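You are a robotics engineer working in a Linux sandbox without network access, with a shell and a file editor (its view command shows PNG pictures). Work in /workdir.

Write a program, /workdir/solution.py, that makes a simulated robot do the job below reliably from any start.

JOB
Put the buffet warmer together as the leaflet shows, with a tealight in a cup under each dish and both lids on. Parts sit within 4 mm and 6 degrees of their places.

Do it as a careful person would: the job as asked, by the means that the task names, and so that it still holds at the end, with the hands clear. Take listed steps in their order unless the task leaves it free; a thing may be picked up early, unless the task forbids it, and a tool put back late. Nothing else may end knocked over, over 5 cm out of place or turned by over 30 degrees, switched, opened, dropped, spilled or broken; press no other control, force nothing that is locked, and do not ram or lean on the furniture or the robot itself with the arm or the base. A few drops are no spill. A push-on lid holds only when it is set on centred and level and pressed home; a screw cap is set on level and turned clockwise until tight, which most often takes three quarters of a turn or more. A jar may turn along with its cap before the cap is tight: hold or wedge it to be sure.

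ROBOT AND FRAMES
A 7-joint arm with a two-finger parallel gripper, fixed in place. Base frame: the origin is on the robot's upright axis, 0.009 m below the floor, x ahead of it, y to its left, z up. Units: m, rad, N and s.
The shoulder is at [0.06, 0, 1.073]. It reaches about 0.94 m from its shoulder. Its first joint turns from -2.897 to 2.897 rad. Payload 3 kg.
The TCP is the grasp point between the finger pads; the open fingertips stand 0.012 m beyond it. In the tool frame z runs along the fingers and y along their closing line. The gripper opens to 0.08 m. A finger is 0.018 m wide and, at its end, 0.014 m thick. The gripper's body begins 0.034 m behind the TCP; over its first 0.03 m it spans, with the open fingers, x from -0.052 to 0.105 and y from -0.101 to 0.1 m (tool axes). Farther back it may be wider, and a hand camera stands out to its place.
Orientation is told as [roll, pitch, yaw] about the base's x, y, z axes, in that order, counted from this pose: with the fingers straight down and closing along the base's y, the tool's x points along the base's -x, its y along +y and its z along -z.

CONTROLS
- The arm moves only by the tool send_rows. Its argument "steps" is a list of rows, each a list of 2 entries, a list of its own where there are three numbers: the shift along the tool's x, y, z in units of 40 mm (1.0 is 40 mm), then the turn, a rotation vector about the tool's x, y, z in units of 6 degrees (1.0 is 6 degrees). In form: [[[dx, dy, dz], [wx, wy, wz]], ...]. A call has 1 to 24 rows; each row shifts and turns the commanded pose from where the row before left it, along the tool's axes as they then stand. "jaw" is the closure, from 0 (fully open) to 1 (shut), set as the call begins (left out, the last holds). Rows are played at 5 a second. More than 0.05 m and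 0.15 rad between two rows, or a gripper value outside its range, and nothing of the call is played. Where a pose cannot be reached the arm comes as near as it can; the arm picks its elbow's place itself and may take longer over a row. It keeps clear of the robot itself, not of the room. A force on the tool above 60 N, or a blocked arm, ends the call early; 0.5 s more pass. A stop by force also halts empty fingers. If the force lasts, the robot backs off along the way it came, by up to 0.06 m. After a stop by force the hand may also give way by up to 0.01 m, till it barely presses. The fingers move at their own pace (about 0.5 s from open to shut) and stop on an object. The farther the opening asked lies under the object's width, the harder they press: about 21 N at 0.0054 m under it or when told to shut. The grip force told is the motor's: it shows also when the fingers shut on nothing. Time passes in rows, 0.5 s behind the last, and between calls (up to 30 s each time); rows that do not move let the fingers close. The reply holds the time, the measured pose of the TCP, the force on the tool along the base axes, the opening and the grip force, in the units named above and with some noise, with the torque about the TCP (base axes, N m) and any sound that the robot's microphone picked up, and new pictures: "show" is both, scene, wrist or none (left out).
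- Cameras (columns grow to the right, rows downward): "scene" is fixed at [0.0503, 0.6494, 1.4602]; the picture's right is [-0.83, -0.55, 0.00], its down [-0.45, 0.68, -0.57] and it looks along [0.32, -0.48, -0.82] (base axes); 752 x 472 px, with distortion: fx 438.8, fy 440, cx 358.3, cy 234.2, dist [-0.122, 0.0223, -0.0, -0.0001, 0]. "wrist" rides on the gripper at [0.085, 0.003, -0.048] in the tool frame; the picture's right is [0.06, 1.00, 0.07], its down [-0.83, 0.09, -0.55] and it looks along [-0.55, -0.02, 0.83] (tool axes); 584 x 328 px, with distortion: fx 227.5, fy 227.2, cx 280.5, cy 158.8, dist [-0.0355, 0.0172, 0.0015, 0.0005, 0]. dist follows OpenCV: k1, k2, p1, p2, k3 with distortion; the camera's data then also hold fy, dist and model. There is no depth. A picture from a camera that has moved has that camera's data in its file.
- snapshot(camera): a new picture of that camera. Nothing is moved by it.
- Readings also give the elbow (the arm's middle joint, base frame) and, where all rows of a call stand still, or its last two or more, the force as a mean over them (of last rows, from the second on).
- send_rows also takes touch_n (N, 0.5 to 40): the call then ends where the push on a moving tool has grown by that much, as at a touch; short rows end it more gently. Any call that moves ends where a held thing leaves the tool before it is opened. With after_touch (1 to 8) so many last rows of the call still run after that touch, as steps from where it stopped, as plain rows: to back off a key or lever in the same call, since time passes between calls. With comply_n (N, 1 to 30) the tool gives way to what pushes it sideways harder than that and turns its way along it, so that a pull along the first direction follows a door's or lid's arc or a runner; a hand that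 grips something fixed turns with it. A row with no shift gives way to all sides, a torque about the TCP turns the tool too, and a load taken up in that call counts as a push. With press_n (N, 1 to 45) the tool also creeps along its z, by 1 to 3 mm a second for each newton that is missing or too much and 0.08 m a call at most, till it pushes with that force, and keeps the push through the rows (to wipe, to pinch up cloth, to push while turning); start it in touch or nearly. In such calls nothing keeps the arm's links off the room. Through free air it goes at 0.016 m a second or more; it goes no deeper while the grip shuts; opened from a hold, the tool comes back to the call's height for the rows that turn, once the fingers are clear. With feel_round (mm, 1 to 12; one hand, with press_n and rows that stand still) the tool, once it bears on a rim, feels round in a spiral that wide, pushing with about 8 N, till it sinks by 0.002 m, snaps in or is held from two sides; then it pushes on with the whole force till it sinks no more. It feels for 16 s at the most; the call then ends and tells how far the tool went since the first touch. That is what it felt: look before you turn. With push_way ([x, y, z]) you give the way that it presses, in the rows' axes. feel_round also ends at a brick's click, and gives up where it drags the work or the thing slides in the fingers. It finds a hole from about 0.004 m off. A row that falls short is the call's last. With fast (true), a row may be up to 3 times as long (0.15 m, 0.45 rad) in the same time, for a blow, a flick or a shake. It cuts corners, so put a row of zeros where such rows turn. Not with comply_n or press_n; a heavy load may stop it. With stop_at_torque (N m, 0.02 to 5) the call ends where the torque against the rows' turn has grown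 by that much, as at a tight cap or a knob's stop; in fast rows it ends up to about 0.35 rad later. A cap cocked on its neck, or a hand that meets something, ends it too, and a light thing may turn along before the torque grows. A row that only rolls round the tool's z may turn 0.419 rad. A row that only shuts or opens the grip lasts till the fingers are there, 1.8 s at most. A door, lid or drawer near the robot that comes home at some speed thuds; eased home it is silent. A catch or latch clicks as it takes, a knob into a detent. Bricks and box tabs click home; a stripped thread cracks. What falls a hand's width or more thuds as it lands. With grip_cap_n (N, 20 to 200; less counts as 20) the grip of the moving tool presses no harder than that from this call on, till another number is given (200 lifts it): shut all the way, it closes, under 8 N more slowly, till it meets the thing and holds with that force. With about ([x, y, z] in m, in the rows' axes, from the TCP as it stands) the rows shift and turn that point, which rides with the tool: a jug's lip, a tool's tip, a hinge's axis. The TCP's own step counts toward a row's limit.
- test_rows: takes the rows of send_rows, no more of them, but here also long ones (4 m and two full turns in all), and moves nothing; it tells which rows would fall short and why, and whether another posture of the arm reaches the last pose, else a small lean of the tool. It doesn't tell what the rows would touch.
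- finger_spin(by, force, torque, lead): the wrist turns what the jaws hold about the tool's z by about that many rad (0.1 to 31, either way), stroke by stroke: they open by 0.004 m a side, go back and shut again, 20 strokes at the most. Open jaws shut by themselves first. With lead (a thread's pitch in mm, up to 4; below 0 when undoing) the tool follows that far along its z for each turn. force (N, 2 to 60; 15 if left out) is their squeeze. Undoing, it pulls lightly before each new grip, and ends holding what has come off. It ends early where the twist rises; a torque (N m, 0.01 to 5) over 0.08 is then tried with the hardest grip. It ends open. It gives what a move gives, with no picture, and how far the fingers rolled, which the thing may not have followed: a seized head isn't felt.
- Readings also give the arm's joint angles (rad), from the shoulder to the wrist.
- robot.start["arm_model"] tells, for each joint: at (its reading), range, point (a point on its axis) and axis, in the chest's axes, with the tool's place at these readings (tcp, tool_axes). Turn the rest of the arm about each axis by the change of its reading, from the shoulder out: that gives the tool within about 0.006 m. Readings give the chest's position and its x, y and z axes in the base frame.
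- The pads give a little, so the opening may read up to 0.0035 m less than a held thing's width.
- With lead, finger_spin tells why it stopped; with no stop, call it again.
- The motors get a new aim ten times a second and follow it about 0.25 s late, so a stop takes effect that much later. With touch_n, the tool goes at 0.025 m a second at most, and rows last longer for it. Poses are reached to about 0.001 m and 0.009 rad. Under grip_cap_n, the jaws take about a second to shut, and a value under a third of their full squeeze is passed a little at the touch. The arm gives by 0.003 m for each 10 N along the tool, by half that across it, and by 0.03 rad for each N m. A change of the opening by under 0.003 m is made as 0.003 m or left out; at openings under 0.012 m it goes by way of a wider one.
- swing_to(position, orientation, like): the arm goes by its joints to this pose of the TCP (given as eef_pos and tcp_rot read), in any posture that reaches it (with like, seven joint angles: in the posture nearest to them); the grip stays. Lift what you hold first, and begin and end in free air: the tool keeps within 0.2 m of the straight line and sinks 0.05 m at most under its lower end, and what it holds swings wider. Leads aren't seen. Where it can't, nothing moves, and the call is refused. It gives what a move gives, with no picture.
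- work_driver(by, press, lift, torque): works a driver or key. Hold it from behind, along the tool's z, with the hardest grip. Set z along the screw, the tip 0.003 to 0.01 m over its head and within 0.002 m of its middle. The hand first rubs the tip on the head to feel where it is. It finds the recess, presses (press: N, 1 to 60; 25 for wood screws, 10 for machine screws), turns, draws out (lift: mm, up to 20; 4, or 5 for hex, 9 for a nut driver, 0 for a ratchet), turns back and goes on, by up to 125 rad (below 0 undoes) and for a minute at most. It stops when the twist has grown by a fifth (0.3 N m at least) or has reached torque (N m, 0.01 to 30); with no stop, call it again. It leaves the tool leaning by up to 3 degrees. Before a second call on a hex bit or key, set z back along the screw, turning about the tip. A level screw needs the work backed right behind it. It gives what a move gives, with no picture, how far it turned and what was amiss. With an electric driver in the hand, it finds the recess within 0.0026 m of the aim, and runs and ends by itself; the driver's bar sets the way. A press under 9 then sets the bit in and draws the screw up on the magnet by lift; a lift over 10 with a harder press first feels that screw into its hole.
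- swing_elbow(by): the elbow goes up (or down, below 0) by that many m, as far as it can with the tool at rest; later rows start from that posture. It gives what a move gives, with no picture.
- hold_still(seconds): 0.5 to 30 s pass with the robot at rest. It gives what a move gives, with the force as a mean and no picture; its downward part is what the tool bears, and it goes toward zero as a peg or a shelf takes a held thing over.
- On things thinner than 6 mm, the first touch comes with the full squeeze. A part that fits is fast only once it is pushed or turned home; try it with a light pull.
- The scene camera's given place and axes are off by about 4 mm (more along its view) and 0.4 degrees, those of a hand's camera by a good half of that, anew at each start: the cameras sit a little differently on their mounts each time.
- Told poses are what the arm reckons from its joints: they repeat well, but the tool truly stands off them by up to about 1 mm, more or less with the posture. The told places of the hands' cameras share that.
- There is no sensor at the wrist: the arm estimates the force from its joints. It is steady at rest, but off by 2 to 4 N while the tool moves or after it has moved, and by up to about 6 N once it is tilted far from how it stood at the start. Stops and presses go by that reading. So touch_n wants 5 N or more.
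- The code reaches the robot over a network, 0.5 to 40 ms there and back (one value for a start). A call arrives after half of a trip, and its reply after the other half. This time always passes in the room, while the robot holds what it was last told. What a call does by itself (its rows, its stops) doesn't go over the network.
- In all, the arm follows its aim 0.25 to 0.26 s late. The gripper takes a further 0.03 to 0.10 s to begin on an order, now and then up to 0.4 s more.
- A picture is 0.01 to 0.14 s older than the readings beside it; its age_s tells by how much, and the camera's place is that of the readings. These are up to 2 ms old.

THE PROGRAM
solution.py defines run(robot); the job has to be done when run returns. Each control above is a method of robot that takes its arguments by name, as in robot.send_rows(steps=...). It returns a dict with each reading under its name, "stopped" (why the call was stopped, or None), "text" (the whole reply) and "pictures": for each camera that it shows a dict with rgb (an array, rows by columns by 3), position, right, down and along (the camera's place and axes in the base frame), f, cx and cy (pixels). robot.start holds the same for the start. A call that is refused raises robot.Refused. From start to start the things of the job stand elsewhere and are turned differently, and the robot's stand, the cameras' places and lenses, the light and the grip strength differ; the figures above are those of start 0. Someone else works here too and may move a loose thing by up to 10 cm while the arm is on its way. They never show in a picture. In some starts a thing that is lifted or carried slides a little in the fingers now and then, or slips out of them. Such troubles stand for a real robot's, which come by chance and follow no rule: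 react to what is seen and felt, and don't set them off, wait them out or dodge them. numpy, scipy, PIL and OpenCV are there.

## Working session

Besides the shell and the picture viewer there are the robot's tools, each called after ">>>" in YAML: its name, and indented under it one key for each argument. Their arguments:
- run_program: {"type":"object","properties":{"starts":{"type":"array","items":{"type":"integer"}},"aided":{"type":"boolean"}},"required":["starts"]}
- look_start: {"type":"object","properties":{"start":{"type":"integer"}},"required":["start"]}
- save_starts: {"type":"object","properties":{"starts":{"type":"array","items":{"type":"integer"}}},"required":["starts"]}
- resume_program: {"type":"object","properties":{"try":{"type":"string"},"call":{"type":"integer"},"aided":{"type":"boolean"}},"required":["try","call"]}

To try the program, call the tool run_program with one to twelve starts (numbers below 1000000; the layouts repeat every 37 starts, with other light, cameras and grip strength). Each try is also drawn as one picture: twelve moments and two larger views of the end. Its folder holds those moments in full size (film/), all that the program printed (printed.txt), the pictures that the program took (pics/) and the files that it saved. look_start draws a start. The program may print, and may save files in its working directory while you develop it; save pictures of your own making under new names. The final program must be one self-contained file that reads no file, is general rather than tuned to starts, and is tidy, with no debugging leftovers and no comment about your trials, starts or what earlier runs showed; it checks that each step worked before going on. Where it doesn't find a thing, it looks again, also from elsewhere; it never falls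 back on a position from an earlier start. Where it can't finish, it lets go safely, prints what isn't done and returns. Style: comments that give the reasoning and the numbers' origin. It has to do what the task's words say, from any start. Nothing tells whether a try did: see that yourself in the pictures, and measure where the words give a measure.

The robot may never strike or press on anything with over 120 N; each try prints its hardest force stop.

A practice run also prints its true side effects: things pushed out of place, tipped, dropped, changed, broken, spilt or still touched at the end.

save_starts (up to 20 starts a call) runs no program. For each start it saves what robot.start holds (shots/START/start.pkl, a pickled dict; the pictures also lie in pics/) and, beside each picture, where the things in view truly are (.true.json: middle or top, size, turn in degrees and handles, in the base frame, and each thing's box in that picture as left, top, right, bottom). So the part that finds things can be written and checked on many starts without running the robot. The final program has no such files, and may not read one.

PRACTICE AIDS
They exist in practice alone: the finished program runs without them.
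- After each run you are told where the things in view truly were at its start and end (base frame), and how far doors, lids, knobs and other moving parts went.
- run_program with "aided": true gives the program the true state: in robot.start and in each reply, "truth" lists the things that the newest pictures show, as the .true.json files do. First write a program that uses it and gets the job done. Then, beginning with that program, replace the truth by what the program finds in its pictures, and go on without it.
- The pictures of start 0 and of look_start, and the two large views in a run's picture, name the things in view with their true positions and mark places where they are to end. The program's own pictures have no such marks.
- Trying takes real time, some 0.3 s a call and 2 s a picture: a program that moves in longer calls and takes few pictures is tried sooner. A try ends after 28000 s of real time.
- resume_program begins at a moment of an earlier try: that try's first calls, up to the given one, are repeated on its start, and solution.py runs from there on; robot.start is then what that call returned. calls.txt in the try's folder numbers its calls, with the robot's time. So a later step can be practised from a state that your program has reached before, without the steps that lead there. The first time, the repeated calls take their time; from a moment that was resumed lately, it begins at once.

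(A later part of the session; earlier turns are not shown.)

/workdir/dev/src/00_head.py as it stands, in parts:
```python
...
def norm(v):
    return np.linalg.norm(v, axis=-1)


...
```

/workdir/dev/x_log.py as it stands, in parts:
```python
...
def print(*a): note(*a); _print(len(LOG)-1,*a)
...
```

```bash
cd /workdir/dev; cat src/50_plan.py
```

```text
# ---------------------------------------------------------------- planning

# The leaflet's steps, with lengths in mm. `places` are the seats in the carrier's frame, and `entry`
# is how far a part sinks into its seat. One that stops more than `slack` too high has caught on an
# edge. `ledge` is how high above its foot the fingertips have to stay to clear the carrier by 2 mm:
# fingers that rest on it would drag it along as they open.
Step = namedtuple("Step", "name count carrier places yaw entry slack ledge")
STEPS = {step.name: step for step in (
    Step("cup", 2, "base", ((57, 0, 9), (-57, 0, 9)), 0, 4, 3.2, 5),
    Step("tealight", 2, "cup", ((0, 0, 3.8),), 0, 12, 3.2, 13),
    Step("panel", 2, "base", ((122, 0, 8.7), (-122, 0, 8.7)), np.pi / 2, 18, 7, 20),
    Step("frame", 1, "base", ((0, 0, 107.2),), 0, 10, 3.2, 0),
    Step("dish", 2, "frame", ((57, 0, -44.6), (-57, 0, -44.6)), 0, 47, 6.7, 49),
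    Step("lid", 2, "dish", ((0, 0, 43.7),), 0, 6, 3.2, 8),
)}
# Opening fingers may tip a standing panel against its channel's wall; one that sinks the last bit stays upright.
PANEL_FALL = 2 * MM

# The hand's body stays over the height of the boards everywhere, and a load over that of the holders.
BOARD, HOLDERS = 8 * MM, 24 * MM
WRIST_RADIUS = 50 * MM
PULL_OPENING = 40 * MM      # fingers this far apart can turn a flat panel that they press on

# `hand` is the tool's pose in the part's frame.
Grip = namedtuple("Grip", "hand width opening cost")
# `tilt` is the turn from upright with which the part arrives, if one move cannot quite right it.
Plan = namedtuple("Plan", "part grip seat tilt cost")
TILT_COST = 8       # per radian; a cost of 1 stands for a tight or awkward, but workable move


class Seat(namedtuple("Seat", "carrier place")):
    """A place on a carrier. It moves with that, but is always taken to be level."""

    @property
    def pose(self):
        return upright(self.carrier.pose.p, self.carrier.pose.yaw) @ self.place


def finger_boxes(opening):
    """Lower and upper corners of boxes around a finger, in tool axes with y taken unsigned."""
    boxes = [((-9, 0, -4), (9, 14, 12)), ((-10, 8, -10), (10, 18, -4)),
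             ((-10, 12, -16), (10, 22, -10)), ((-11, 12, -34), (11, 26, -16))]
    return np.array(boxes) * MM + opening / 2 * Y


def body_boxes(camera):
    """The gripper's body in three tiers, the wrist, the block on its back, the stalk and the camera."""
    fixed = [((-21, 0, -50), (21, 102, -34)), ((-26, 0, -70), (26, 102, -50)),
             ((-32, 0, -105), (32, 102, -70)), ((-46, 0, -250), (46, 46, -102)),
             ((-52, 0, -84), (-30, 16, -44)), ((30, 0, -95), (80, 10, -62))]
    housing = np.array([((-10, 0, -30), (12, 21, 4)), ((12, 0, -30), (23, 21, -5))])
    return np.vstack([np.array(fixed) * MM, housing * MM + camera * (1, 0, 1)])


def distances(points, hand, boxes):
    """How near the points come to each of these boxes of the hand."""
    local = hand.inv() @ points
    local[:, 1] = np.abs(local[:, 1])
    gaps = np.maximum(boxes[:, 0] - local[:, None], local[:, None] - boxes[:, 1])
    return norm(np.maximum(gaps, 0)).min(0, initial=1.0)


def tightness(gaps):
    """A cost for small gaps beside the fingers; steep under 2.5 mm, which sight and arm may use up."""
    return shortfall(gaps.min(), 0.5 * MM, 6 * MM) + sum(2 * shortfall(gap, 0.5 * MM, 2.5 * MM) for gap in gaps)


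def hull_points(boxes):
    """Points on the lower faces of these boxes, on both sides of the hand."""
    points = np.vstack([lattice(np.linspace(a[0], b[0], 4), np.linspace(a[1], b[1], 4), b[2])
                        for a, b in boxes / MM])
    return np.vstack([points, points * (1, -1, 1)])


def tip_points(opening):
    reach = opening / 2 + 14 * MM
    return np.array(list(product((-9 * MM, 9 * MM), (-reach, 0, reach), (12 * MM,))))


def holds(name):
    """Where a part can be held: the fingertips' place (mm), the hand's yaw, the width and a cost."""
    around, both = np.radians(np.arange(0, 360, 10)), (0, np.pi)

    def across(width, *depths):
        # The pads are 18 mm wide, so they still cover the diameter from 6 mm off it.
        return [(off * heading(yaw) + z * Z, yaw, width, cost + abs(off) / 12)
                for yaw, off, (z, cost) in product(around, (0, -6, 6), depths)]

    if name == "cup":           # as deep as the surface under it allows, or else by its wall
        walls = [(22.5 * heading(yaw + side + np.pi / 2) + 5 * Z, yaw, 4.5, 0.7) for yaw in around for side in both]
        return across(48, (2.5, 0)) + walls
    if name == "tealight":      # the tips must stay above the cup's rim, so it falls the last 4 mm
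        return across(38, (10, 0), (15, 1.5))
    if name == "lid":
        return [((0, 0, 18), yaw, 23, 0) for yaw in around]
    if name == "panel":         # between the tabs; less deep where the other panel stands close
        return [((x, 0, z), yaw, 3, cost + abs(x) / 20) for yaw in both for x in (0, -10, 10)
                for z, cost in ((69, 0), (76, 0.1), (82, 0.4), (86, 1))]
    if name == "frame":         # across a handle, where the pads bear its weight without twisting
        return [((x, 0, 6), yaw + np.pi / 2, 8, 0) for yaw in both for x in (-136, 136)]
    # A dish is pinched across its rim, which is 13 mm wide with the wall.
    rims = [(48, 0, np.pi / 2), (-48, 0, np.pi / 2), (0, 56.5, 0), (0, -56.5, 0)]
    return [((x, y, 41.5), yaw + along, 13, abs(y) / 200) for yaw in both for x, y, along in rims]


def standing_grips(part):
    """Leaning gains reach or room but costs accuracy."""
    for (tips, yaw, width, cost), lean in product(holds(part.name), np.radians(np.arange(-40, 41, 5))):
        centre = (np.array(tips) * part.scale + (12 * np.cos(lean) + 9 * abs(np.sin(lean))) * Z) * MM
        yield hand_pose(centre, yaw, lean), width, cost + 2.5 * abs(lean)


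def tab_grips(part):
    """A fallen panel is wider than the jaws, so the pads' corners take it across a tab.

    With the hand leaning out over the tab by 45 degrees, as much the other way stands it up.
    """
    face = np.copysign(1, part.pose.R[2, 1]) * Y
    shoulder = Pose(PANEL[2] * MM * part.scale * Z, np.column_stack([Z, np.cross(face, Z), face]))
    pad = lattice(np.linspace(-9, 9, 73), 0, np.linspace(0, 12, 49))
    leans = np.radians((50, 45, 40, 35, 30, 0, -20, -40))
    for side, yaw, out, below in product((-1, 1), (0, np.pi), leans, (0.7, 1.5, 2.5, 4)):
        hand = hand_pose(side * TAB[0] * MM * part.scale * Y, yaw, -out * np.cos(yaw))
        # The tab's straight side is only 7 mm long. To cover it, the pads go as far below the panel as
        # they can with a light press, and as near to its body as they can without landing on it.
        hand = hand.shifted(-((hand @ pad)[:, 2].min() + (PANEL[1] + below) * MM) * Z)
        low = (hand @ pad)[(hand @ pad)[:, 2] < (PANEL[1] - 0.5) * MM]
        yield shoulder @ hand.shifted((1.2 * MM - low[:, 0].min()) * X), 2 * TAB[1], 5.5 - below


def tilts(part, hand):
    """The turns from upright with which a part can arrive in this grip, the smallest first.

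    Low over a seat, the hand can lean 40 degrees toward its camera and 64 the other way.
    """
    lean = np.arctan2(-hand.R[2, 0], -hand.R[2, 2])
    limits = np.radians((40, 35, 30, 20, 0))
    rests = set(lean - np.clip(lean, -1.6 * limits, limits)) if is_overturned(part) else [0]
    return [rest * hand.R[:, 1] for rest in sorted(rests, key=abs)]


def is_overturned(part):
    return not part.shape.period and part.pose.tilt > 0.7


def righting_grips(part):
    """Grips across a level diameter of an overturned cup or tealight, about which the hand turns it."""
    axis, lowest = part.pose.R[:, 2], part.foot()
    for yaw, lean in product(np.radians(np.arange(0, 360, 10)), np.radians(np.arange(-60, 41, 5))):
        hand = hand_pose(part.middle(), yaw, lean)
        skew = hand.R[:, 1] @ axis
        if abs(skew) < 0.15:
            hand = hand.turned(skew * np.cross(axis, hand.R[:, 1])) @ Pose(-7 * MM * Z)
            sunk = lowest + 1.5 * MM - (hand @ tip_points(0))[:, 2].min()
            hand = part.pose.inv() @ hand.shifted(max(0, sunk) * Z)
            yield hand, np.ptp(part.shape.skin[:, 0]) / MM, TILT_COST * norm(tilts(part, hand)[0])


def grips(part):
    """All grips of a part, the plainest first, each with the jaws 14 or 6 mm wider than the part."""
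    ways = list(righting_grips(part) if is_overturned(part) else standing_grips(part))
    if part.name == "panel" and part.pose.tilt > 0.5:
        ways += tab_grips(part)
    return sorted((Grip(hand, width * MM * part.scale, (width * part.scale + spare) * MM, cost + (14 - spare) / 20)
                   for hand, width, cost in ways for spare in (14, 6)), key=lambda grip: grip.cost)


def release(part, hand, width, tilt):
    """Where, counted from its seat, a part has to be let go because it or the fingertips can go no lower."""
    pose = Pose().turned(tilt, part.pose.inv() @ part.middle())
    fall = max(-part.moved_to(pose).foot(), PANEL_FALL * (part.name == "panel"),
               STEPS[part.name].ledge * MM * part.scale - (pose @ hand @ tip_points(width))[:, 2].min())
    if part.name != "dish":
        return pose.shifted(fall * Z)
    # Swinging out of the pinch, a dish would jolt the frame sideways; so its far rim rests first.
    out = unit(hand.p * (1, 1, 0)).round()
    near_rim, far_rim = ((side * out * FLANGE[:3] + FLANGE[3] * Z) * MM * part.scale for side in (1, -1))
    return Pose().turned(np.cross(out, Z) * fall / norm(near_rim - far_rim), far_rim)


class Planner:
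    """Chooses grips and heights of travel that keep the hand clear of all but the part in question."""

    def __init__(self, scene, part=None):
        self.arm, self.table = scene.arm, scene.table
        obstacles = scene.others(part) + scene.fixtures
        self.points = np.vstack([other.skin() for other in obstacles] + [np.zeros((0, 3))])
        self.plates = [(other.pose.inv(), np.array(half[:3]) * MM * other.scale) for other in obstacles
                       for name, half in (("base", BASE_HALF), ("board", BOARD_HALF)) if other.name == name]
        self.boards = [other for other in scene.fixtures if other.name == "board"]
        self.body = body_boxes(self.arm.camera)
        self.hull = hull_points(self.body)

    def headroom(self, points):
        """How high the points are over the table, or over a plate that they come within 2 mm of."""
        ground = np.full(len(points), self.table)
        for into, size in self.plates:
            ground[(np.abs(into @ points)[:, :2] < size[:2] + 2 * MM).all(1)] = self.table + size[2]
        return (points[:, 2] - ground).min()

    def cost(self, hand, opening, bound, fingers_up=0.0):
        """How tight and awkward a pose of the hand is. The count is given up at the bound."""
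        near = self.points[norm(self.points - hand @ (-0.1 * Z)) < 0.17]
        terms = (
            lambda: 0.06 * (self.arm.spin(hand) - bearing(hand.p - self.arm.shoulder)) ** 2,
            lambda: 3 * shortfall(self.headroom(hand @ tip_points(opening)), -2 * MM, 1.5 * MM),
            lambda: 2 * shortfall((hand @ self.hull)[:, 2].min() - self.table - BOARD, 1.5 * MM, 20 * MM),
            lambda: 2 * shortfall(distances(near, hand, self.body).min(), 2 * MM, 12 * MM),
            lambda: tightness(distances(near, hand.shifted(fingers_up * Z), finger_boxes(opening))),
            lambda: self.arm.strain(hand),
            lambda: 2 * shortfall(self.cloud.query(self.arm.wrist_balls(hand))[0].min() - WRIST_RADIUS, 0, 20 * MM))
        total = 0.0
        for term in terms:
            total += term()
            if total >= bound:
                return np.inf
        return total

    def best(self, part, seats, tried=(), bound=np.inf, given=None):
        """The cheapest way, if any, to put the part on one of the seats: in the given grip, or one not yet tried."""
        best = None
        period = part.shape.period or np.pi / 6
        seats = [Seat(carrier, place @ upright((0, 0, 0), yaw))
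                 for carrier, place in seats for yaw in np.arange(0, 6.28, period)]
        for grip in [given] if given else grips(part):
            if grip.cost >= bound:
                break
            hand = part.pose @ grip.hand
            # A tilted part is best taken across its level diameter.
            cost = grip.cost + 2 * abs(hand.R[2, 1])
            cost += sum(norm(hand.p - old.p) < 0.015 and abs(hand.R[:, 1] @ old.R[:, 1]) > 0.8 for old in tried)
            cost += self.cost(hand, grip.opening, bound - cost)
            options = tilts(part, grip.hand) if cost < bound else []
            for tilt in options:
                landing = release(part, grip.hand, grip.width, tilt) @ grip.hand
                for seat in seats:
                    total = cost + TILT_COST * (norm(tilt) - norm(options[0]))
                    total += self.cost(seat.pose @ landing, grip.width + 10 * MM, bound - total, 7 * MM)
                    if total < bound and self.can_carry(hand, seat.pose @ landing):
                        best, bound = Plan(part, grip, seat, tilt, total), total
        return best

    def lay_byes(self, panel, seats):
        """The best ways to lay a panel across the empty holders, to stand it up in a seat from there."""
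        costs = {}
        lying = Pose(np.array([0, PANEL[2] / 2, PANEL[1]]) * MM * panel.scale, turn(np.pi / 2 * X))
        for board, yaw in product(self.boards, np.radians(np.arange(0, 360, 15))):
            place = Seat(board, upright(np.array(HOLDERS_TOP) * MM * board.scale, yaw) @ lying)
            plan = self.best(panel.moved_to(place.pose), seats, bound=min(costs.values(), default=np.inf) + 1)
            if plan:
                costs[place] = plan.cost
        return [place for place, cost in costs.items() if cost < min(costs.values()) + 1]

    def pull(self, panel, seats):
        """Poses of the hand, if any, that drag a fallen panel the shortest way to where it can be gripped.

        The search goes breadth first, in steps of 20 mm and 20 degrees along the panel's own sides.
        """
        seats = seats + self.lay_byes(panel, seats)
        start = upright(panel.middle(), bearing(panel.pose.R[:, 2]))
        # The fingertips' lowest edges press on both sides of the panel's middle.
        hands = [hand_pose(np.zeros(3), yaw, lean) @ Pose(-MM * (9 * np.sign(lean) * X + 12 * Z))
                 for lean in (0, 0.5, -0.5) for yaw in np.radians(np.arange(0, 360, 30))]
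        # A graze of 4 mm only turns the panel aside.
        core = Part("panel", panel.pose @ Pose(4 * MM * Z), panel.scale * (1 - 4 / PANEL[0]))
        queue, seen = [((0, 0, 0), [], dict.fromkeys(hands, 0))], {(0, 0, 0)}
        for cell, track, costs in islice(queue, 600):
            place = start @ upright((20 * MM * cell[0], 20 * MM * cell[1], 0), np.radians(20 * cell[2]))
            motion = place @ start.inv()
            # Whatever would come to be over the panel is in its way.
            if track and core.blocks(*(motion.inv() @ (self.points - low * Z) for low in (3 * MM, 1)), 0).any():
                continue
            costs = {hand: max(cost, self.cost(place @ hand, PULL_OPENING, 3)) for hand, cost in costs.items()}
            costs = {hand: cost for hand, cost in costs.items() if cost < np.inf}
            if costs and track and self.best(panel.moved_to(motion @ panel.pose), seats):
                return [stop @ min(costs, key=costs.get) for stop in track + [place]]
            for step in (X, Y, Z, -X, -Y, -Z) if costs else ():
                if tuple(cell + step) not in seen:
                    seen.add(tuple(cell + step))
                    queue.append((tuple(cell + step), track + [place], costs))
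        return []

    def can_carry(self, a, b):
        height = max(a.p[2], b.p[2]) + 0.1
        way = self.arm.between(a.at_height(height), b.at_height(height), 0.1, 0.4)
        return all(self.arm.strain(pose) < np.inf for pose in way)

    def travel_height(self, a, b, load=np.zeros((0, 3))):
        """The least height of the tool at which it and its load pass 25 mm over everything."""
        riders = np.vstack([self.hull, tip_points(self.arm.opening), load])
        height = self.table
        for pose in [a] + self.arm.between(a, b, 0.02, 0.1):
            points = np.vstack([pose @ riders, self.arm.wrist_balls(pose) - WRIST_RADIUS * Z])
            under = np.full(len(points), self.table + HOLDERS)
            pairs = cKDTree(points[:, :2]).sparse_distance_matrix(self.plan_view, 0.03, output_type="ndarray")
            np.maximum.at(under, pairs["i"], self.points[pairs["j"], 2])
            height = max(height, np.max(under - points[:, 2]) + pose.p[2] + 25 * MM)
        return height

    @cached_property
    def cloud(self):
        return cKDTree(self.points)

    @cached_property
    def plan_view(self):
        return cKDTree(self.points[:, :2])
```

```bash
cd /workdir/dev; cat src/40_arm.py; cat x_log.py; cat sub.py
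```

```text
# --------------------------------------------------------------------- arm

DOWN = np.diag([-1.0, 1.0, -1.0])       # the tool's axes at roll, pitch and yaw 0
ROW_SHIFT, ROW_TURN, ROWS_PER_CALL = 0.04, np.radians(6), 24
STILL = [[0, 0, 0], [0, 0, 0]]
FULL_OPENING = 0.08


class Setback(Exception):
    """A step did not go as planned; it may be tried again."""


def hand_pose(p, yaw, lean=0.0, roll=0.0):
    """The hand with its camera looking along `yaw`; `lean` points the fingers that way too."""
    return Pose(p, turn(yaw * Z) @ turn(roll * X) @ turn(-lean * Y) @ DOWN)


def split_turn(R):
    """The yaw of an upright hand and the shortest tilt from it to R, in that hand's axes."""
    axis = np.cross(-Z, R[:, 2])
    tilt = unit(axis) * np.arctan2(norm(axis), -R[2, 2])
    plumb = turn(-tilt) @ R
    return bearing(-plumb[:, 0]), tilt @ plumb


def shortfall(room, least, ample):
    """A cost for having less room than is ample; infinite below the least."""
    return np.inf if room < least else max(0.0, (ample - room) / (ample - least)) ** 2


class Arm:
    """Moves the tool along straight lines and keeps the latest readings."""

    def __init__(self, robot):
        self.robot = robot
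        model = robot.start["arm_model"]
        point, axis = np.array(model["point"]), unit(model["axis"])
        self.limits = np.array(model["range"])
        self.shoulder = point[1] + robot.start["chest position"]
        upper, fore, hand = point[3] - point[1], point[5] - point[3], model["tcp"] - point[5]
        self.links = norm(upper), norm(fore)
        self.cranks = np.arccos(unit(upper) @ axis[2]), np.arccos(unit(fore) @ axis[4])
        self.wrist = hand @ axis[6], norm(np.cross(hand, axis[6]))
        self.load_width = 0.0   # the opening on what is held
        self.take(robot.start)
        self.camera = self.pose.inv() @ robot.start["pictures"]["wrist"]["position"]

    def take(self, reply):
        self.reply = reply
        self.pose = Pose(reply["eef_pos"], Rotation.from_euler("xyz", reply["tcp_rot"]).as_matrix() @ DOWN)
        self.force = np.array(reply["contact_force"], float)
        self.opening = reply["gripper_width"]
        self.joints = np.array(reply["joint angles"], float)

    def posture(self, pose):
        """Joint angles for a pose, with the elbow straight up, and how much reach is left."""
        (upper, fore), z = self.links, pose.R[:, 2]
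        forearm = unit((pose.p - self.shoulder) * (1, 1, 0))
        # The wrist is cranked toward the forearm, whose direction in turn depends on the wrist.
        for _ in range(8):
            crank = unit(forearm - z * (forearm @ z))
            wrist = pose.p - self.wrist[0] * z - self.wrist[1] * crank - self.shoulder
            span, out = norm(wrist), heading(bearing(wrist))
            bend = np.arccos(np.clip((span ** 2 - upper ** 2 - fore ** 2) / (2 * upper * fore), -1, 1))
            q2 = (np.arccos(wrist[2] / span) - self.cranks[0]
                  - np.arctan2(fore * np.sin(bend), upper + fore * np.cos(bend)))
            q4 = bend + sum(self.cranks)
            forearm = out * np.sin(q2 + q4) + Z * np.cos(q2 + q4)
        hinge, level = unit(np.cross(forearm, z)), np.cross(Z, out)
        q5 = np.arctan2(np.cross(level, hinge) @ forearm, level @ hinge)
        q7 = np.arctan2(np.cross(hinge, pose.R[:, 1]) @ z, hinge @ pose.R[:, 1])
        middle = self.limits[6].mean()
        q = np.array([bearing(wrist), q2, 0, q4, q5, np.arccos(forearm @ z), middle + wrap(q7 - middle)])
        return q, upper + fore - span

    def strain(self, pose):
        """A cost for poses near the arm's limits; infinite for those beyond them."""
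        q, spare = self.posture(pose)
        to_stop = np.minimum(q - self.limits[:, 0], self.limits[:, 1] - q).min()
        # Joints 5 and 7 line up where joint 6 is 0; near there the wrist may flip over.
        return (shortfall(spare, 2 * MM, 14 * MM) + shortfall(to_stop, 0.08, 0.3)
                + shortfall(q[5], 0.15, 0.35) + shortfall(1.5 - abs(q[4]), 0, 0.6)
                + shortfall(-pose.R[2, 2], 0.3, 0.55))

    def wrist_balls(self, pose):
        """The middles of the balls that the wrist may fill; the forearm joins it from one side.

        The arm picks its elbow's place itself. That swings the forearm by up to 0.3 rad, and the
        wrist round the tool by the more, the nearer forearm and tool are to one line.
        """
        q, _ = self.posture(pose)
        play = np.arctan2(0.3, np.sin(q[5]))
        hinge = np.array([(self.wrist[1], side, -self.wrist[0]) for side in (0, 0.04, 0.08)])
        return np.vstack([pose @ Pose(R=turn((swing - q[6]) * Z)) @ hinge for swing in (-play, 0, play)])

    def drawn_in(self, pose):
        """The pose, shifted toward the arm's axis until 15 mm of reach are left."""
        lack = max(0, 15 * MM - self.posture(pose)[1])
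        return pose.shifted(-lack * unit((pose.p - self.shoulder) * (1, 1, 0)))

    def spin(self, pose):
        """The hand's yaw, counted so that the last joint need not pass its stop."""
        middle = bearing(pose.p - self.shoulder) - self.limits[6].mean()
        return middle + wrap(split_turn(pose.R)[0] - middle)

    def between(self, a, b, stride=0.04, twist=0.12):
        """Poses from a (left out) to b, at most a stride and a twist apart."""
        yaws = self.spin(a), self.spin(b)
        tilts = split_turn(a.R)[1], split_turn(b.R)[1]
        swing = np.hypot(yaws[1] - yaws[0], norm(tilts[1] - tilts[0]))
        count = int(np.ceil(max(norm(b.p - a.p) / stride, swing / twist, 1e-6)))
        way = [Pose(a.p + s * (b.p - a.p),
                    turn((yaws[0] + s * (yaws[1] - yaws[0])) * Z) @ DOWN
                    @ turn(tilts[0] + s * (tilts[1] - tilts[0])))
               for s in np.arange(1, count) / count]
        # Turning a leaning hand swings the wrist about, perhaps farther out than at either end.
        return [self.drawn_in(pose) if swing > 0.2 else pose for pose in way] + [b]

    def play(self, poses, rest=1, show=None, **options):
        """Run through these poses, one a row. Returns why the arm stopped early, or None."""
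        rows = []
        for a, b in zip([self.pose] + poses, poses):
            step = a.inv() @ b
            # A row may shift by 50 mm at most.
            count = 1 + int(norm(step.p) / 0.048)
            shift = (step.p / count / ROW_SHIFT).tolist()
            rows += [[shift, [0, 0, 0]]] * (count - 1) + [[shift, (rotvec(step.R) / ROW_TURN).tolist()]]
        rows += [STILL] * rest
        while rows:
            steps, rows = rows[:ROWS_PER_CALL], rows[ROWS_PER_CALL:]
            if show and not rows:
                options["show"] = show
            self.take(self.robot.send_rows(steps=steps, **options))
            if self.reply["stopped"]:
                break
        return self.reply["stopped"]

    def move(self, *goals, stride=0.04, twist=0.12, **options):
        poses = []
        for a, b in zip((self.pose,) + goals, goals):
            poses += self.between(a, b, stride, twist)
        return self.play(poses, **options)

    def has_lost_load(self):
        # A panel that has slid to the very tips still reads two thirds of its width.
        return self.load_width > 0 and self.opening < 0.45 * self.load_width

    def check_hold(self):
        if self.has_lost_load():
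            raise Setback("the part slipped out of the fingers")

    def go(self, goal, **options):
        """A move through free air: it has to arrive, and with its load."""
        if norm(goal.p - self.pose.p) > 2 * MM or norm(rotvec(goal.R @ self.pose.R.T)) > 0.02:
            stopped = self.move(goal, **options)
            self.check_hold()
            # At full stretch the arm may fall a little short without having met anything.
            if norm(goal.p - self.pose.p) > (6 * MM if stopped else 20 * MM):
                raise Setback("the hand met something" if stopped else "the hand's aim is out of reach")

    def settle(self, goal, point):
        """Bring a point that rides with the hand to within 0.4 mm of where the goal puts it.

        The joints stick until their aim is about 1 mm or 0.009 rad ahead, so the error is fed
        back a few times, and turns below that are made up for by shifting.
        """
        local = goal.inv() @ point
        for _ in range(5):
            error = point - self.pose @ local
            askew = norm(rotvec(goal.R @ self.pose.R.T)) > 0.008
            if not askew and norm(error * (1, 1, 0.5)) < 0.4 * MM:
                break
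            if self.move(goal if askew else self.pose.shifted(error), stride=0.01):
                break

    def unwind(self):
        """Swing back to the usual posture if the wrist has flipped over or the elbow has snapped through."""
        pose = self.drawn_in(self.pose)
        usual = self.posture(pose)[0]
        odd = norm((self.joints - usual)[4:]) > 1.8 or self.joints[3] < sum(self.cranks)
        if odd and self.strain(pose) < np.inf:
            angles = Rotation.from_matrix(pose.R @ DOWN).as_euler("xyz")
            self.take(self.robot.swing_to(position=pose.p.tolist(), orientation=angles.tolist(),
                                          like=usual.tolist()))

    def grip(self, opening, rest=3, **options):
        self.play([], rest, jaw=float(np.clip(1 - opening / FULL_OPENING, 0, 1)), **options)




# ---- dev logging
import sys,pickle,time,traceback
np.set_printoptions(suppress=True,linewidth=200,precision=4)
NAMES={'warmer base':'base','top frame':'frame','side panel':'panel','burner cup':'cup','tealight':'tealight','small steel dish':'dish','small steel lid':'lid'}
LOG=[]; EV=[]; TXT=[]
def note(*a): TXT.append('%3d '%(len(LOG)-1)+' '.join(str(x) for x in a))
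def strip(r): return {**r,'pictures':{k:{a:b for a,b in p.items() if a!='rgb'} for k,p in r.get('pictures',{}).items()}}
def mm(v): return (np.asarray(v)*1000).round(1).tolist()
def dump(p): return (p.name,p.pose.p,p.pose.R,p.scale)
def vs_truth(p):
    T=[t for t in (LOG[-1][2].get('truth') or []) if NAMES.get(t['name'])==p.name]
    if not T: return ''
    t=min(T,key=lambda t:norm(t['centre']-p.middle())); return 'err %s tilt %.1f/%d'%(mm(p.middle()-t['centre']),np.degrees(p.pose.tilt),t['tilt'])
class Spy:
    def __init__(s,r): s.r=r; s.start=r.start; s.Refused=r.Refused; LOG.append(('start',{},strip(r.start)))
    def __getattr__(s,n):
        def f(**k):
            r=getattr(s.r,n)(**k); LOG.append((n,k,strip(r)))
            if r['stopped'] or n!='send_rows': note('  ',n,(r['stopped'] or '')[:70],r['eef_pos'],r['contact_force'],r['gripper_width'])
            return r
        return f
def wrap_method(cls,name):
    def deco(f):
        old=getattr(cls,name); setattr(cls,name,lambda s,*a,**k:f(old,s,*a,**k))
    return deco
@wrap_method(Scene,'picture')
def _(old,s):
    v=old(s); v.n=len(LOG)-1; return v
@wrap_method(Scene,'track')
def _(old,s,p,V,*a,**k):
    b=dump(p); sh=old(s,p,V,*a,**k); EV.append(('track',[v.n for v in V],b,dump(p),[dump(q) for q in s.others(p)],s.mount.error,a,sh))
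    if sh is not None and (sys._getframe(2).f_code.co_name!='review' or sh<.65 or norm(p.pose.p-b[1])>.002): note('track',p.name,len(V),'%.2f'%sh,mm(p.pose.p-b[1]),vs_truth(p))
    return sh
@wrap_method(Scene,'survey')
def _(old,s):
    old(s); EV.append(('survey',[0],dump(s.base),dump(s.base),[dump(q) for q in s.loose],s.mount.error)); note('survey',mm(s.mount.error),'scale %.4f table %.4f'%(s.scale,s.table),[n for n in KIT if s.missing(n)])
@wrap_method(Scene,'take_stock')
def _(old,s,*a):
    note('STOCK'); EV.append(('stock',len(LOG),a,[dump(q) for q in s.placed],[dump(q) for q in s.loose],s.mount.error)); K=s.parts; t=time.process_time(); old(s,*a); note('stock: missing',[n for n in KIT if s.missing(n)],[(p.name,vs_truth(p)) for p in s.parts if p not in K],'%.0fs'%(time.process_time()-t))
@wrap_method(Builder,'grasp')
def _(old,s,plan,*a):
    h=plan.part.pose@plan.grip.hand
    note('PICK',plan.part.name,'cost %.2f'%plan.cost,mm(plan.grip.hand.p),'lean',np.degrees(split_turn(plan.grip.hand.R)[1]).round(),'q',s.arm.posture(h)[0].round(2),plan.seat and (plan.seat.carrier.name,round(np.degrees(norm(plan.tilt))))); r=old(s,plan,*a); note('  held',s.arm.opening,s.arm.reply['grasp_force'],s.arm.joints); return r
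@wrap_method(Builder,'see_hold')
def _(old,s,*a):
    p=s.held; b=s.hold; r=old(s,*a); d=s.hold@b.inv(); EV.append(('hand',[len(LOG)-1],dump(p.moved_to(s.arm.pose@b)),dump(p),[dump(q) for q in s.scene.others(p)],s.scene.mount.error))
    note('  in hand',p.name,mm(d.p),np.degrees(rotvec(d.R)).round(1),'foot',mm(s.hold.p-b.p),s.arm.opening,vs_truth(p),'before',vs_truth(p.moved_to(s.arm.pose@b))); return r
@wrap_method(Builder,'accept')
def _(old,s,p):
    for seat in s.free_seats(p.name):
        seat=seat.pose
        if norm(seat.p-p.pose.p)<.03: note('  seat',p.name,mm(seat.R.T@(p.middle()-p.moved_to(seat).middle())),'tilt %.1f yaw %.1f'%(np.degrees(p.pose.tilt),np.degrees(wrap(p.pose.yaw-seat.yaw,np.pi))))
    return old(s,p)
@wrap_method(Builder,'is_down')
def _(old,s,g):
    r=old(s,g); note('  down',r,mm((s.arm.pose@s.hold).p-g.p),s.arm.force); return r
_run=run; _print=print
def print(*a): note(*a); _print(len(LOG)-1,*a)
def judge(spy):
    T=spy.send_rows(steps=[STILL],show='both').get('truth')
    if not T: return
    B=[t for l in LOG for t in l[2].get('truth') or [] if t['name']=='warmer base'][-1]
    b=upright([*B['centre'][:2],B['foot_top_z'][0]],np.radians(B['yaw'])); sc=[t['size'][0]/.28 for l in LOG for t in l[2].get('truth') or [] if t['name']=='top frame'][0]
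    out=[]
    for nm,x in (('cup',57),('tealight',57),('panel',122),('frame',0),('dish',57),('lid',57)):
        for l in LOG[::-1]:
            ts=[t for t in l[2].get('truth') or [] if NAMES.get(t['name'])==nm]
            if len(ts)>=KIT[nm]: break
        ds=[((b.inv()@t['centre'])*1000,t['tilt']) for t in ts]
        out.append(nm[0]+' '+' '.join('%.0f,%.0f,z%.0f'%(d[0]-np.sign(d[0])*x*sc,d[1],d[2]/sc)+('t%d'%tl if tl else '') for d,tl in ds))
    print('|'.join(out))
def run(robot):
    t=time.process_time(); spy=Spy(robot)
    try: _run(spy); judge(spy)
    except Exception: _print(traceback.format_exc()[-700:])
    note('cpu',time.process_time()-t); pickle.dump((LOG,EV),open('log.pkl','wb')); open('notes.txt','w').write('\n'.join(TXT)+'\n')
import os,glob
def _f(f): return f if os.path.exists(f) else glob.glob('/workdir/dev/src/'+f+'*')[0]
def sub(f,*pairs):
    f=_f(f); s=open(f).read()
    for a,b in zip(pairs[::2],pairs[1::2]):
        assert s.count(a)==1,(f,a,s.count(a))
        s=s.replace(a,b)
    open(f,'w').write(s)
def span(f,a,b,new):
    f=_f(f); s=open(f).read(); i=s.index(a); j=s.index(b,i+1) if b else len(s)
    open(f,'w').write(s[:i]+new+s[j:])
```

```bash
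cd /workdir/dev; cat > /tmp/s1.py <<'E'
import pickle,glob,numpy as np
rows=[]
for f in sorted(glob.glob('/workdir/runs/03[1-5]_start*/log.pkl')):
    LOG,EV=pickle.load(open(f,'rb'))
    for e in EV:
        if e[0]=='track' and e[2][0]=='base' and e[-1] is not None:
            n=e[1][-1]
            T=None
            for l in LOG[n::-1]:
                ts=[t for t in (l[2].get('truth') or []) if t['name']=='warmer base']
                if ts: T=ts[0]; break
            eb=np.linalg.norm((e[2][1]-T['centre'])[:2])*1000; ea=np.linalg.norm((e[3][1]-T['centre'])[:2])*1000
            rows.append((e[-1],len(e[1]),eb,ea))
r=np.array(rows)
for nv in (1,2,4):
  for lo,hi in ((0,.55),(.55,.6),(.6,.65),(.65,.7),(.7,.74),(.74,.8),(.8,1.1)):
    m=(r[:,0]>=lo)&(r[:,0]<hi)&(r[:,1]==nv)
    if m.any(): print(nv,lo,hi,m.sum(),'before %.2f max %.1f after %.2f max %.1f'%(r[m,2].mean(),r[m,2].max(),r[m,3].mean(),r[m,3].max()))
E
python3 /tmp/s1.py
```

```text
1 0.74 0.8 7 before 1.13 max 2.4 after 1.03 max 1.6
1 0.8 1.1 143 before 0.90 max 2.8 after 0.85 max 2.1
2 0 0.55 2 before 0.40 max 0.7 after 0.40 max 0.7
2 0.55 0.6 2 before 0.85 max 1.3 after 2.34 max 3.5
2 0.6 0.65 5 before 1.43 max 3.0 after 2.60 max 4.4
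2 0.65 0.7 14 before 0.74 max 1.7 after 0.88 max 1.7
2 0.7 0.74 18 before 0.86 max 1.9 after 1.21 max 2.8
2 0.74 0.8 43 before 0.94 max 2.7 after 1.02 max 2.3
2 0.8 1.1 281 before 0.88 max 4.4 after 0.88 max 2.5
4 0.55 0.6 6 before 2.02 max 4.2 after 1.59 max 3.0
4 0.6 0.65 7 before 1.36 max 3.5 after 0.74 max 2.2
4 0.65 0.7 11 before 0.86 max 2.0 after 0.40 max 0.5
4 0.7 0.74 8 before 0.43 max 0.7 after 0.42 max 0.9
4 0.74 0.8 17 before 0.67 max 1.7 after 0.50 max 0.8
4 0.8 1.1 21 before 0.75 max 2.5 after 0.88 max 2.5
```

```bash
cd /workdir/dev; cat src/20_vision.py src/30_search.py
```

```text
# ------------------------------------------------------------------ seeing

# Lightness and two colour differences. The steel frame is often as light as the table,
# so colour counts for more than it would in plain RGB.
OPPONENT = np.array([[0.33, 0.34, 0.33], [1.0, -1.0, 0.0], [0.3, 0.3, -0.6]], np.float32)


class Mount:
    """How a camera truly sits against its told pose, in the camera's own axes."""

    def __init__(self, doubt_m, doubt_rad):
        self.error = np.zeros(6)
        self.doubt = np.repeat([doubt_m, doubt_rad], 3)


class View:
    """A picture with its camera. `hiders` are what rode with the hand when it was taken."""

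    def __init__(self, picture, mount, hiders=()):
        self.rgb = np.asarray(picture["rgb"], np.uint8)
        self.image = cv2.GaussianBlur(self.rgb.astype(np.float32) @ OPPONENT.T, (0, 0), 0.6)
        axes = np.column_stack([picture["right"], picture["down"], picture["along"]])
        self.told = Pose(picture["position"], Rotation.from_matrix(axes).as_matrix())
        self.focal = np.array([picture["f"], picture.get("fy", picture["f"])])
        self.centre = np.array([picture["cx"], picture["cy"]])
        self.dist = np.array(picture.get("dist", np.zeros(5)), float)
        self.size = np.array(self.rgb.shape[1::-1])
        self.mount = mount
        self.hiders = list(hiders)

    @property
    def pose(self):
        return self.told @ Pose(self.mount.error[:3], turn(self.mount.error[3:]))

    def project(self, points):
        """Pixels of these points; far outside the picture for what the lens cannot see."""
        local = self.pose.inv() @ points
        depth = np.maximum(local[..., 2], 1e-4)
        x, y = local[..., 0] / depth, local[..., 1] / depth
        r2 = x * x + y * y
        k1, k2, p1, p2, k3 = self.dist
        gain = 1 + r2 * (k1 + r2 * (k2 + r2 * k3))
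        bent = np.stack([x * gain + 2 * p1 * x * y + p2 * (r2 + 2 * x * x),
                         y * gain + 2 * p2 * x * y + p1 * (r2 + 2 * y * y)], -1)
        # Well beyond the picture's corners the distortion formula folds back.
        bent[r2 > 1.5 * np.sum((self.size / 2 / self.focal) ** 2)] = -9
        return bent * self.focal + self.centre

    def inside(self, pixels, border=2):
        return ((pixels >= border) & (pixels <= self.size - 1 - border)).all(-1)

    def sample(self, pixels, image=None, mode=cv2.INTER_LINEAR):
        image = self.image if image is None else image
        return cv2.remap(image, pixels.astype(np.float32), None, mode, borderMode=cv2.BORDER_REPLICATE)

    @cached_property
    def cues(self):
        """For each pixel: the edge through it (a complex number at twice its angle) and darkness."""
        slope = (cv2.Sobel(self.image, -1, 1, 0) + 1j * cv2.Sobel(self.image, -1, 0, 1)) / 4
        light = self.image[..., 0]
        edge = np.sum(slope ** 2, -1) / (light + 30) ** 2
        # Faint and strong edges count alike, down to twice the grain's slope of about 0.015.
        edge /= cv2.GaussianBlur(np.abs(edge), (0, 0), 1.5) + 0.03 ** 2
        dark = np.clip(2 - 2.5 * self.rgb.max(-1) / np.percentile(self.rgb.max(-1), 70), -0.5, 0.5)
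        return cv2.GaussianBlur(np.dstack([edge.real, edge.imag, dark]).astype(np.float32), (0, 0), 1.1)


class Sighting:
    """The edge samples of one part that one view shows, and the edges found beside them."""

    def __init__(self, part, view, others):
        self.part, self.view = part, view
        edges, R, eye = part.shape.edges, part.pose.R, view.pose.p
        points = part.pose @ (edges[:, :3] * part.scale)
        face, side = edges[:, 6:9] @ R.T, edges[:, 9:12] @ R.T
        face_seen = np.sum(face * (eye - points), 1) > 0
        side_seen = np.sum(side * (eye - points), 1) > 0
        close_up = (face_seen | side_seen) & (norm(part.middle() - eye) < 0.145)
        keep = np.choose(edges[:, 13].astype(int), (face_seen, face_seen != side_seen, close_up))
        keep = np.flatnonzero(keep & view.inside(view.project(points), 4))
        keep = keep[~part.blocks(points[keep], eye, -0.2 * MM)]
        for other in list(others) + view.hiders:
            if other is not part and len(keep):
                keep = keep[~other.blocks(points[keep], eye, 1.5 * MM)]
        self.index = keep
        # A light face stands out only while it is turned up to the room's lamps.
        self.tone = np.where((edges[keep, 12] > 0) & (face[keep, 2] < 0.5), 0, edges[keep, 12]).astype(int)
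        # Beyond a silhouette lies the way of both normals; beyond a crease, that of the side.
        self.outward = edges[keep, 9:12] + edges[keep, 6:9] * (face_seen != side_seen)[keep, None]
        rays = unit(points[keep] - eye)
        self.on_dark = np.zeros(len(keep), bool)
        for other in others:
            if other is not part and other.name in ("panel", "base") and len(keep):
                self.on_dark |= other.blocks(points[keep], points[keep] + 0.4 * rays, 1.5 * MM)
        self.on_dark &= self.tone < 0
        self.shade = np.where(self.on_dark, 0, self.tone)

    def points(self):
        return self.part.pose @ (self.part.shape.edges[self.index, :3] * self.part.scale)

    def match(self, reach):
        """Look up to `reach` pixels to each side of every sample for the edge that it stands for."""
        view, points, R = self.view, self.points(), self.part.pose.R
        pixels = view.project(points)
        along = view.project(points + 1e-4 * self.part.shape.edges[self.index, 3:6] @ R.T) - pixels
        # An edge that points at the camera is crowded into few pixels and counts for less.
        self.worth = np.clip(norm(along) * 50 / 4, 0.05, 1)
        along = unit(along)
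        # The true edges are rounded, so from close by they may lie 0.6 mm off the model's.
        self.slack = np.maximum(0.9, 0.6 * MM * view.focal[0] / norm(points - view.pose.p))
        across = along[:, ::-1] * (1, -1)
        outward = view.project(points + 1e-4 * self.outward @ R.T) - pixels
        across *= np.where(np.sum(across * outward, 1) < 0, -1, 1)[:, None]
        steps = np.arange(-reach - 1, reach + 1.01, 0.5)
        line = pixels[:, None] + steps[:, None] * across[:, None]
        profile = sum(view.sample(line + k * along[:, None], mode=cv2.INTER_CUBIC) for k in (-1.3, 0, 1.3)) / 3
        slope = profile[:, 2:] - profile[:, :-2]
        strength = norm(slope) / (profile[..., 0].mean(1, keepdims=True) + 30)
        strength[slope[..., 0] * self.shade[:, None] > 0] = 0
        left, mid, right = strength[:, :-2], strength[:, 1:-1], strength[:, 2:]
        steps = steps[2:-2]
        merit = np.sqrt(np.minimum(mid, 0.1)) * np.exp(-0.5 * (steps / (0.8 * reach)) ** 2)
        merit[(mid < left) | (mid <= right)] = 0
        best = np.arange(len(mid)), merit.argmax(1)
        a, b, c = left[best], mid[best], right[best]
        self.miss = steps[best[1]] + 0.25 * np.clip((c - a) / (2 * b - a - c + 1e-9), -1, 1)
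        self.strength = np.where(merit[best] > 0, b, 0)
        self.across = across
        self.found = pixels + self.miss[:, None] * across
        # Grain makes slopes of about 0.01 a pixel; true edges reach 0.03 and more.
        self.sure = np.clip((self.strength - 0.008) / 0.022, 0, 1)

    def votes(self):
        """How much each sample counts, and how much of that the picture confirms."""
        self.match(2.5)
        worth = self.worth * np.where(self.on_dark, 0.3, 1)
        return worth, worth * self.sure * np.clip(1.5 - np.abs(self.miss) / self.slack, 0, 1)

    def residuals(self):
        """Pixels by which each sample misses its edge, and their change with its place."""
        points = self.points()
        pixels = self.view.project(points[:, None] + 1e-5 * np.vstack([np.zeros(3), np.eye(3)]))
        miss = np.sum((pixels - self.found[:, None]) * self.across[:, None], -1)
        return points, miss[:, 0], (miss[:, 1:] - miss[:, :1]) / 1e-5


def sight(parts, views, others):
    found = [Sighting(part, view, others) for part in parts for view in views]
    return [s for s in found if len(s.index) >= 6]


def fit(parts, views, others, doubt, reaches=(5, 4, 3, 2, 1.5), about=None, calibrate=False):
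    """Move the parts so that their edges lie on those in the views (Gauss-Newton).

    `doubt` holds how far each of the six coordinates may be off at the outset: shift and turn
    in base axes, or in the frame `about`. With `calibrate`, the parts' common size and the
    camera's mounting are fitted along with them.
    """
    count, mount = 6 * len(parts), views[0].mount
    stiffness = np.r_[np.resize(doubt, count), 0.05, mount.doubt] ** -2.0
    drift = np.r_[np.zeros(count + 1), mount.error]
    size = count + 7 if calibrate else count
    for k, reach in enumerate(reaches):
        if k % 2 == 0:
            sightings = sight(parts, views, others)
        for s in sightings:
            s.match(reach)
        for _ in range(2):
            normal, pull = np.diag(stiffness), stiffness * drift
            for s in sightings:
                points, miss, slope = s.residuals()
                pivot, eye = about or Pose(s.part.pose.p), s.view.pose
                arm = points - pivot.p
                jacobian = np.hstack([slope @ pivot.R, np.cross(arm, slope) @ pivot.R,
                                      np.sum(slope * arm, 1, keepdims=True),
                                      -slope @ eye.R, -np.cross(points - eye.p, slope) @ eye.R])
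                # Edges are found to about half a pixel; strays fade out by the square.
                weight = s.sure * s.worth / (1 + (miss / (0.2 * reach ** 1.7 + 0.3)) ** 2) ** 2 / 0.5 ** 2
                where = np.r_[6 * parts.index(s.part) + np.arange(6), count + np.arange(7)]
                normal[np.ix_(where, where)] += jacobian.T @ (jacobian * weight[:, None])
                pull[where] += jacobian.T @ (weight * miss)
            step = -np.linalg.solve(normal[:size, :size], pull[:size])
            drift[:size] += step
            for part, move in zip(parts, step[:count].reshape(-1, 6)):
                pivot = about or Pose(part.pose.p)
                part.pose = part.pose.turned(pivot.R @ move[3:], pivot.p).shifted(pivot.R @ move[:3])
                part.scale *= 1 + (step[count] if calibrate else 0)
            mount.error = drift[count + 1:].copy()


def support(part, views, others):
    """The share of the part's visible edges that the views confirm; None if too few are in sight.

    Dark, light and plain edges count alike, so that a dish cannot pass for a lid without a knob.
    """
    hits, total = np.zeros((2, 3))
    for s in sight([part], views, others):
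        worth, confirmed = s.votes()
        hits += np.bincount(s.tone + 1, confirmed, 3)
        total += np.bincount(s.tone + 1, worth, 3)
    if total.sum() < 12:
        return None
    return float(np.average(hits / (total + 1), weights=np.minimum(total, 20)))


def weakest_support(part, views, others):
    """The support along the direction in space that has least of it.

    Straight edges in the room can bear out the long sides of an outline, but not its ends;
    and a chance match in a single view bears out no depth.
    """
    hits, total = np.zeros((3, 3)), 4 * np.eye(3)
    for s in sight([part], views, others):
        worth, confirmed = s.votes()
        ways = unit(s.residuals()[2])
        hits += ways.T * confirmed @ ways
        total += ways.T * worth @ ways
    return eigh(hits, total)[0][0]


def locate(part, views, others, doubt, about=None, also=()):
    """The best fit of a part near its pose, or `also` near these, and the support for it.

    Rims have two edges a few millimetres apart, and a fit may take one for the other. So unless
    it is plainly right it is begun anew from either side, and has to do clearly better there.
    """
    about = about or upright(part.pose.p, part.pose.yaw)
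    # Starts that move no edge by a millimetre, 50 mm from the pivot, would end the same.
    nudges = 0.75 * np.diag(doubt)[doubt * np.repeat([1, 0.05], 3) > MM]
    best, pose = 0.0, part.pose
    starts = [about @ Pose(nudge[:3], turn(nudge[3:])) @ about.inv() @ part.pose for nudge in (*nudges, *-nudges)]
    for start in (part.pose, *starts, *also):
        trial = part.moved_to(start)
        fit([trial], views, others, doubt, about=about)
        share = support(trial, views, others)
        if share is None and start is part.pose and not also:
            return part.pose, None
        if (share or 0) > best + 0.04:
            best, pose = share, trial.pose
        if best > 0.85:
            break
    return pose, best


def locate_edge_on(panel, view, others, hand, also):
    """The pose of a panel in the hand. Seen edge-on, it hardly shows how far it has slid down.

    So the starts keep their heights, and are rated more strictly than by `support`: half by
    silhouettes that fit to 0.4 pixels, and half by creases that stand well out of the grain.
    """
    best, pose = 0.0, panel.pose
    for start in (panel.pose, *also):
        trial = panel.moved_to(start)
        fit([trial], [view], others, (MM, 0.3 * MM, 0.2 * MM, 0.003, 0.02, 0.001), about=hand)
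        for s in sight([trial], [view], others):
            crease = panel.shape.edges[s.index, 13] == CLOSE_UP
            worth = s.votes()[0] * s.slack * ~crease
            sharp = s.sure * np.exp(-0.5 * (s.miss / 0.4) ** 2)
            plain = np.clip((s.strength - 0.008) / 0.08, 0, 1) * np.clip(1.5 - np.abs(s.miss) / s.slack, 0, 1)
            merit = (sharp @ worth / (worth.sum() + 1) + plain @ crease / (crease.sum() + 1)) / 2
            # A true slide gains 0.2 to 0.3 by this measure, a chance match up to 0.06.
            merit -= 0.12 * (start is not panel.pose)
            if merit > best:
                best, pose = merit, trial.pose
    return pose


def relief(part, views, others):
    """How deep the darkest mark on a round part's top is, in the view that shows it best."""
    radius, height = part.shape.skin.max(0)[1:] * part.scale
    disc = lattice(np.arange(-15, 16), np.arange(-15, 16), 0) / (20 * MM)
    disc = disc[norm(disc) < 0.75]
    points = part.pose @ (disc * radius + height * Z)
    smooth = np.polynomial.polynomial.polyvander2d(disc[:, 0], disc[:, 1], (2, 2))
    depths = []
    for view in views:
        eye, pixels = view.pose.p, view.project(points)
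        if (unit(eye - points[0]) @ part.pose.R[:, 2] > 0.4 and view.inside(pixels).all()
                and not any(other.blocks(points, eye, MM).any() for other in others + view.hiders)):
            light = view.sample(pixels[None], cv2.GaussianBlur(view.image[..., 0], (0, 0), 0.7))[0]
            marks = smooth @ np.linalg.lstsq(smooth, light, rcond=None)[0] - light
            depths.append(marks.max() / (light.mean() + 10))
    # A wick or a cup's inside gives about 0.15, a bare foot 0.02; an unseen end counts as neither.
    return max(depths, default=0.05)


def true_way_up(part, views, others):
    """The outline of a cup or tealight is the same either way up, but its foot is bare."""
    flipped = part.moved_to(part.pose.turned(np.pi * part.pose.R[:, 0], part.middle()))
    return max(part, flipped, key=lambda guess: relief(guess, views, others)).pose

# --------------------------------------------------------------- searching

class Volume:
    """What several views say about the space over a rectangle, in level layers of square cells.

    An edge that truly lies in a layer falls on the same cells from every view and adds up;
    edges at other heights are smeared out.
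    """

    def __init__(self, views, middle, half, cell=3 * MM):
        self.views, self.middle, self.cell = views, middle, cell
        xs, ys = (np.arange(-h, h, cell) for h in half)
        self.grid = middle @ np.dstack([*np.meshgrid(xs, ys), np.zeros((len(ys), len(xs)))])
        self.layers = {}

    def layer(self, k):
        if k not in self.layers:
            total, seen = 0, 0
            for view in self.views:
                pixels = view.project(self.grid + k * self.cell * Z).astype(np.float32)
                cues = view.sample(pixels, view.cues)
                edge = cues[..., 0] + 1j * cues[..., 1]
                # A slope s in the picture is the slope a*s + b*conj(s) in the layer.
                by_y, by_x = np.gradient(pixels[..., 0] + 1j * pixels[..., 1])
                a, b = by_x.conj() + 1j * by_y.conj(), by_x + 1j * by_y
                level = a * a * edge + 2 * a * b * np.abs(edge) + b * b * edge.conj()
                level *= np.abs(edge) / (np.abs(level) + 1e-9)
                inside = view.inside(pixels)
                total += np.stack([level.real, level.imag, cues[..., 2]]) * inside
                seen += inside.astype(np.float32)
            self.layers[k] = total / (seen + 0.5)
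        return self.layers[k]

    def template(self, shape, scale, R):
        """Cells (counted from under the part's middle), cues and weights that a part turned by R shows."""
        R = self.middle.R.T @ R
        edges, skin = shape.edges[shape.edges[:, 13] != CLOSE_UP], shape.skin @ R.T * scale
        foot = np.r_[skin[:, :2].mean(0), skin[:, 2].min()]
        upper = (np.abs(edges[:, 3:6] @ R[2]) < 0.6) & ((edges[:, 6:9] + edges[:, 9:12]) @ R[2] > 0.3)
        edges = edges[upper][::max(1, upper.sum() // 48)]
        along = edges[:, 3:6] @ (R[0] + 1j * R[1])
        weight = -along ** 2 / np.abs(along) ** 2 / len(edges)
        for cue, points, weights in ((0, edges[:, :3], weight.real), (1, edges[:, :3], weight.imag),
                                     (2, shape.dark, np.full(len(shape.dark), 0.4 / max(1, len(shape.dark))))):
            for cell, w in zip(np.rint((points @ R.T * scale - foot) / self.cell).astype(int), weights):
                if abs(w) * len(edges) > 0.2:
                    yield cell, cue, w

    def candidates(self, name, scale, turns, heights, count):
        """The best places for a part whose lowest point is at one of these heights over the middle."""
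        shape, (rows, columns) = SHAPES[name], self.grid.shape[:2]
        best = np.full((rows, columns), -1, np.float32)
        choice = np.zeros((rows, columns, 2), int)
        for t, R in enumerate(turns):
            terms = [(dz, cue, w, np.s_[max(0, -dy):rows - max(0, dy), max(0, -dx):columns - max(0, dx)],
                      np.s_[max(0, dy):rows - max(0, -dy), max(0, dx):columns - max(0, -dx)])
                     for (dx, dy, dz), cue, w in self.template(shape, scale, R)]
            for k in np.unique(np.rint(np.array(heights) / self.cell).astype(int)):
                score = np.zeros_like(best)
                for dz, cue, w, to, source in terms:
                    cv2.scaleAdd(self.layer(k + dz)[cue][source], w, score[to], score[to])
                choice[score > best] = t, k
                np.maximum(best, score, out=best)
        peaks = np.argwhere(best == ndimage.maximum_filter(best, 7))
        found = []
        for row, column in peaks[np.argsort(-best[tuple(peaks.T)])[:count]]:
            t, k = choice[row, column]
            skin = shape.skin @ turns[t].T * scale
            foot = np.r_[skin[:, :2].mean(0), skin[:, 2].min()]
            pose = Pose(self.grid[row, column] + k * self.cell * Z - foot, turns[t])
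            found.append((best[row, column], Part(name, pose, scale)))
        return found


def best_match(candidates, views, others, doubt, least):
    """Fit the candidates and return the best whose support, and its mean with the score, exceed the least."""
    best, merit = None, least
    for score, part in candidates:
        fit([part], views, others, doubt, (9, 7, 5, 4, 3, 2))
        share = support(part, views, others) or 0
        if share > least and (score + share) / 2 > merit:
            best, merit = part, (score + share) / 2
    return best


def stances(name, lean=0.0, lying=False, cell=3 * MM):
    """Turns of a part that leans by this angle from standing, or from `lying` on its face.

    They are so closely spaced that one of them has the outline right to about a cell.
    """
    shape = SHAPES[name]
    rest = turn(lying * np.pi / 2 * X)
    outline = (shape.skin @ rest.T)[:, :2]
    step = 1.5 * cell / norm(outline - outline.mean(0)).max()
    yaws = np.arange(0, 2 * np.pi if lying else shape.period, step) if shape.period else [0]
    # From above, a wrong lean shows only half as much as a wrong yaw.
    ways = 1 + int(2 * np.pi * np.sin(lean) / max(step, 0.12))
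    return [turn(lean * heading(2 * np.pi * k / ways)) @ turn(yaw * Z) @ rest for k in range(ways) for yaw in yaws]
```

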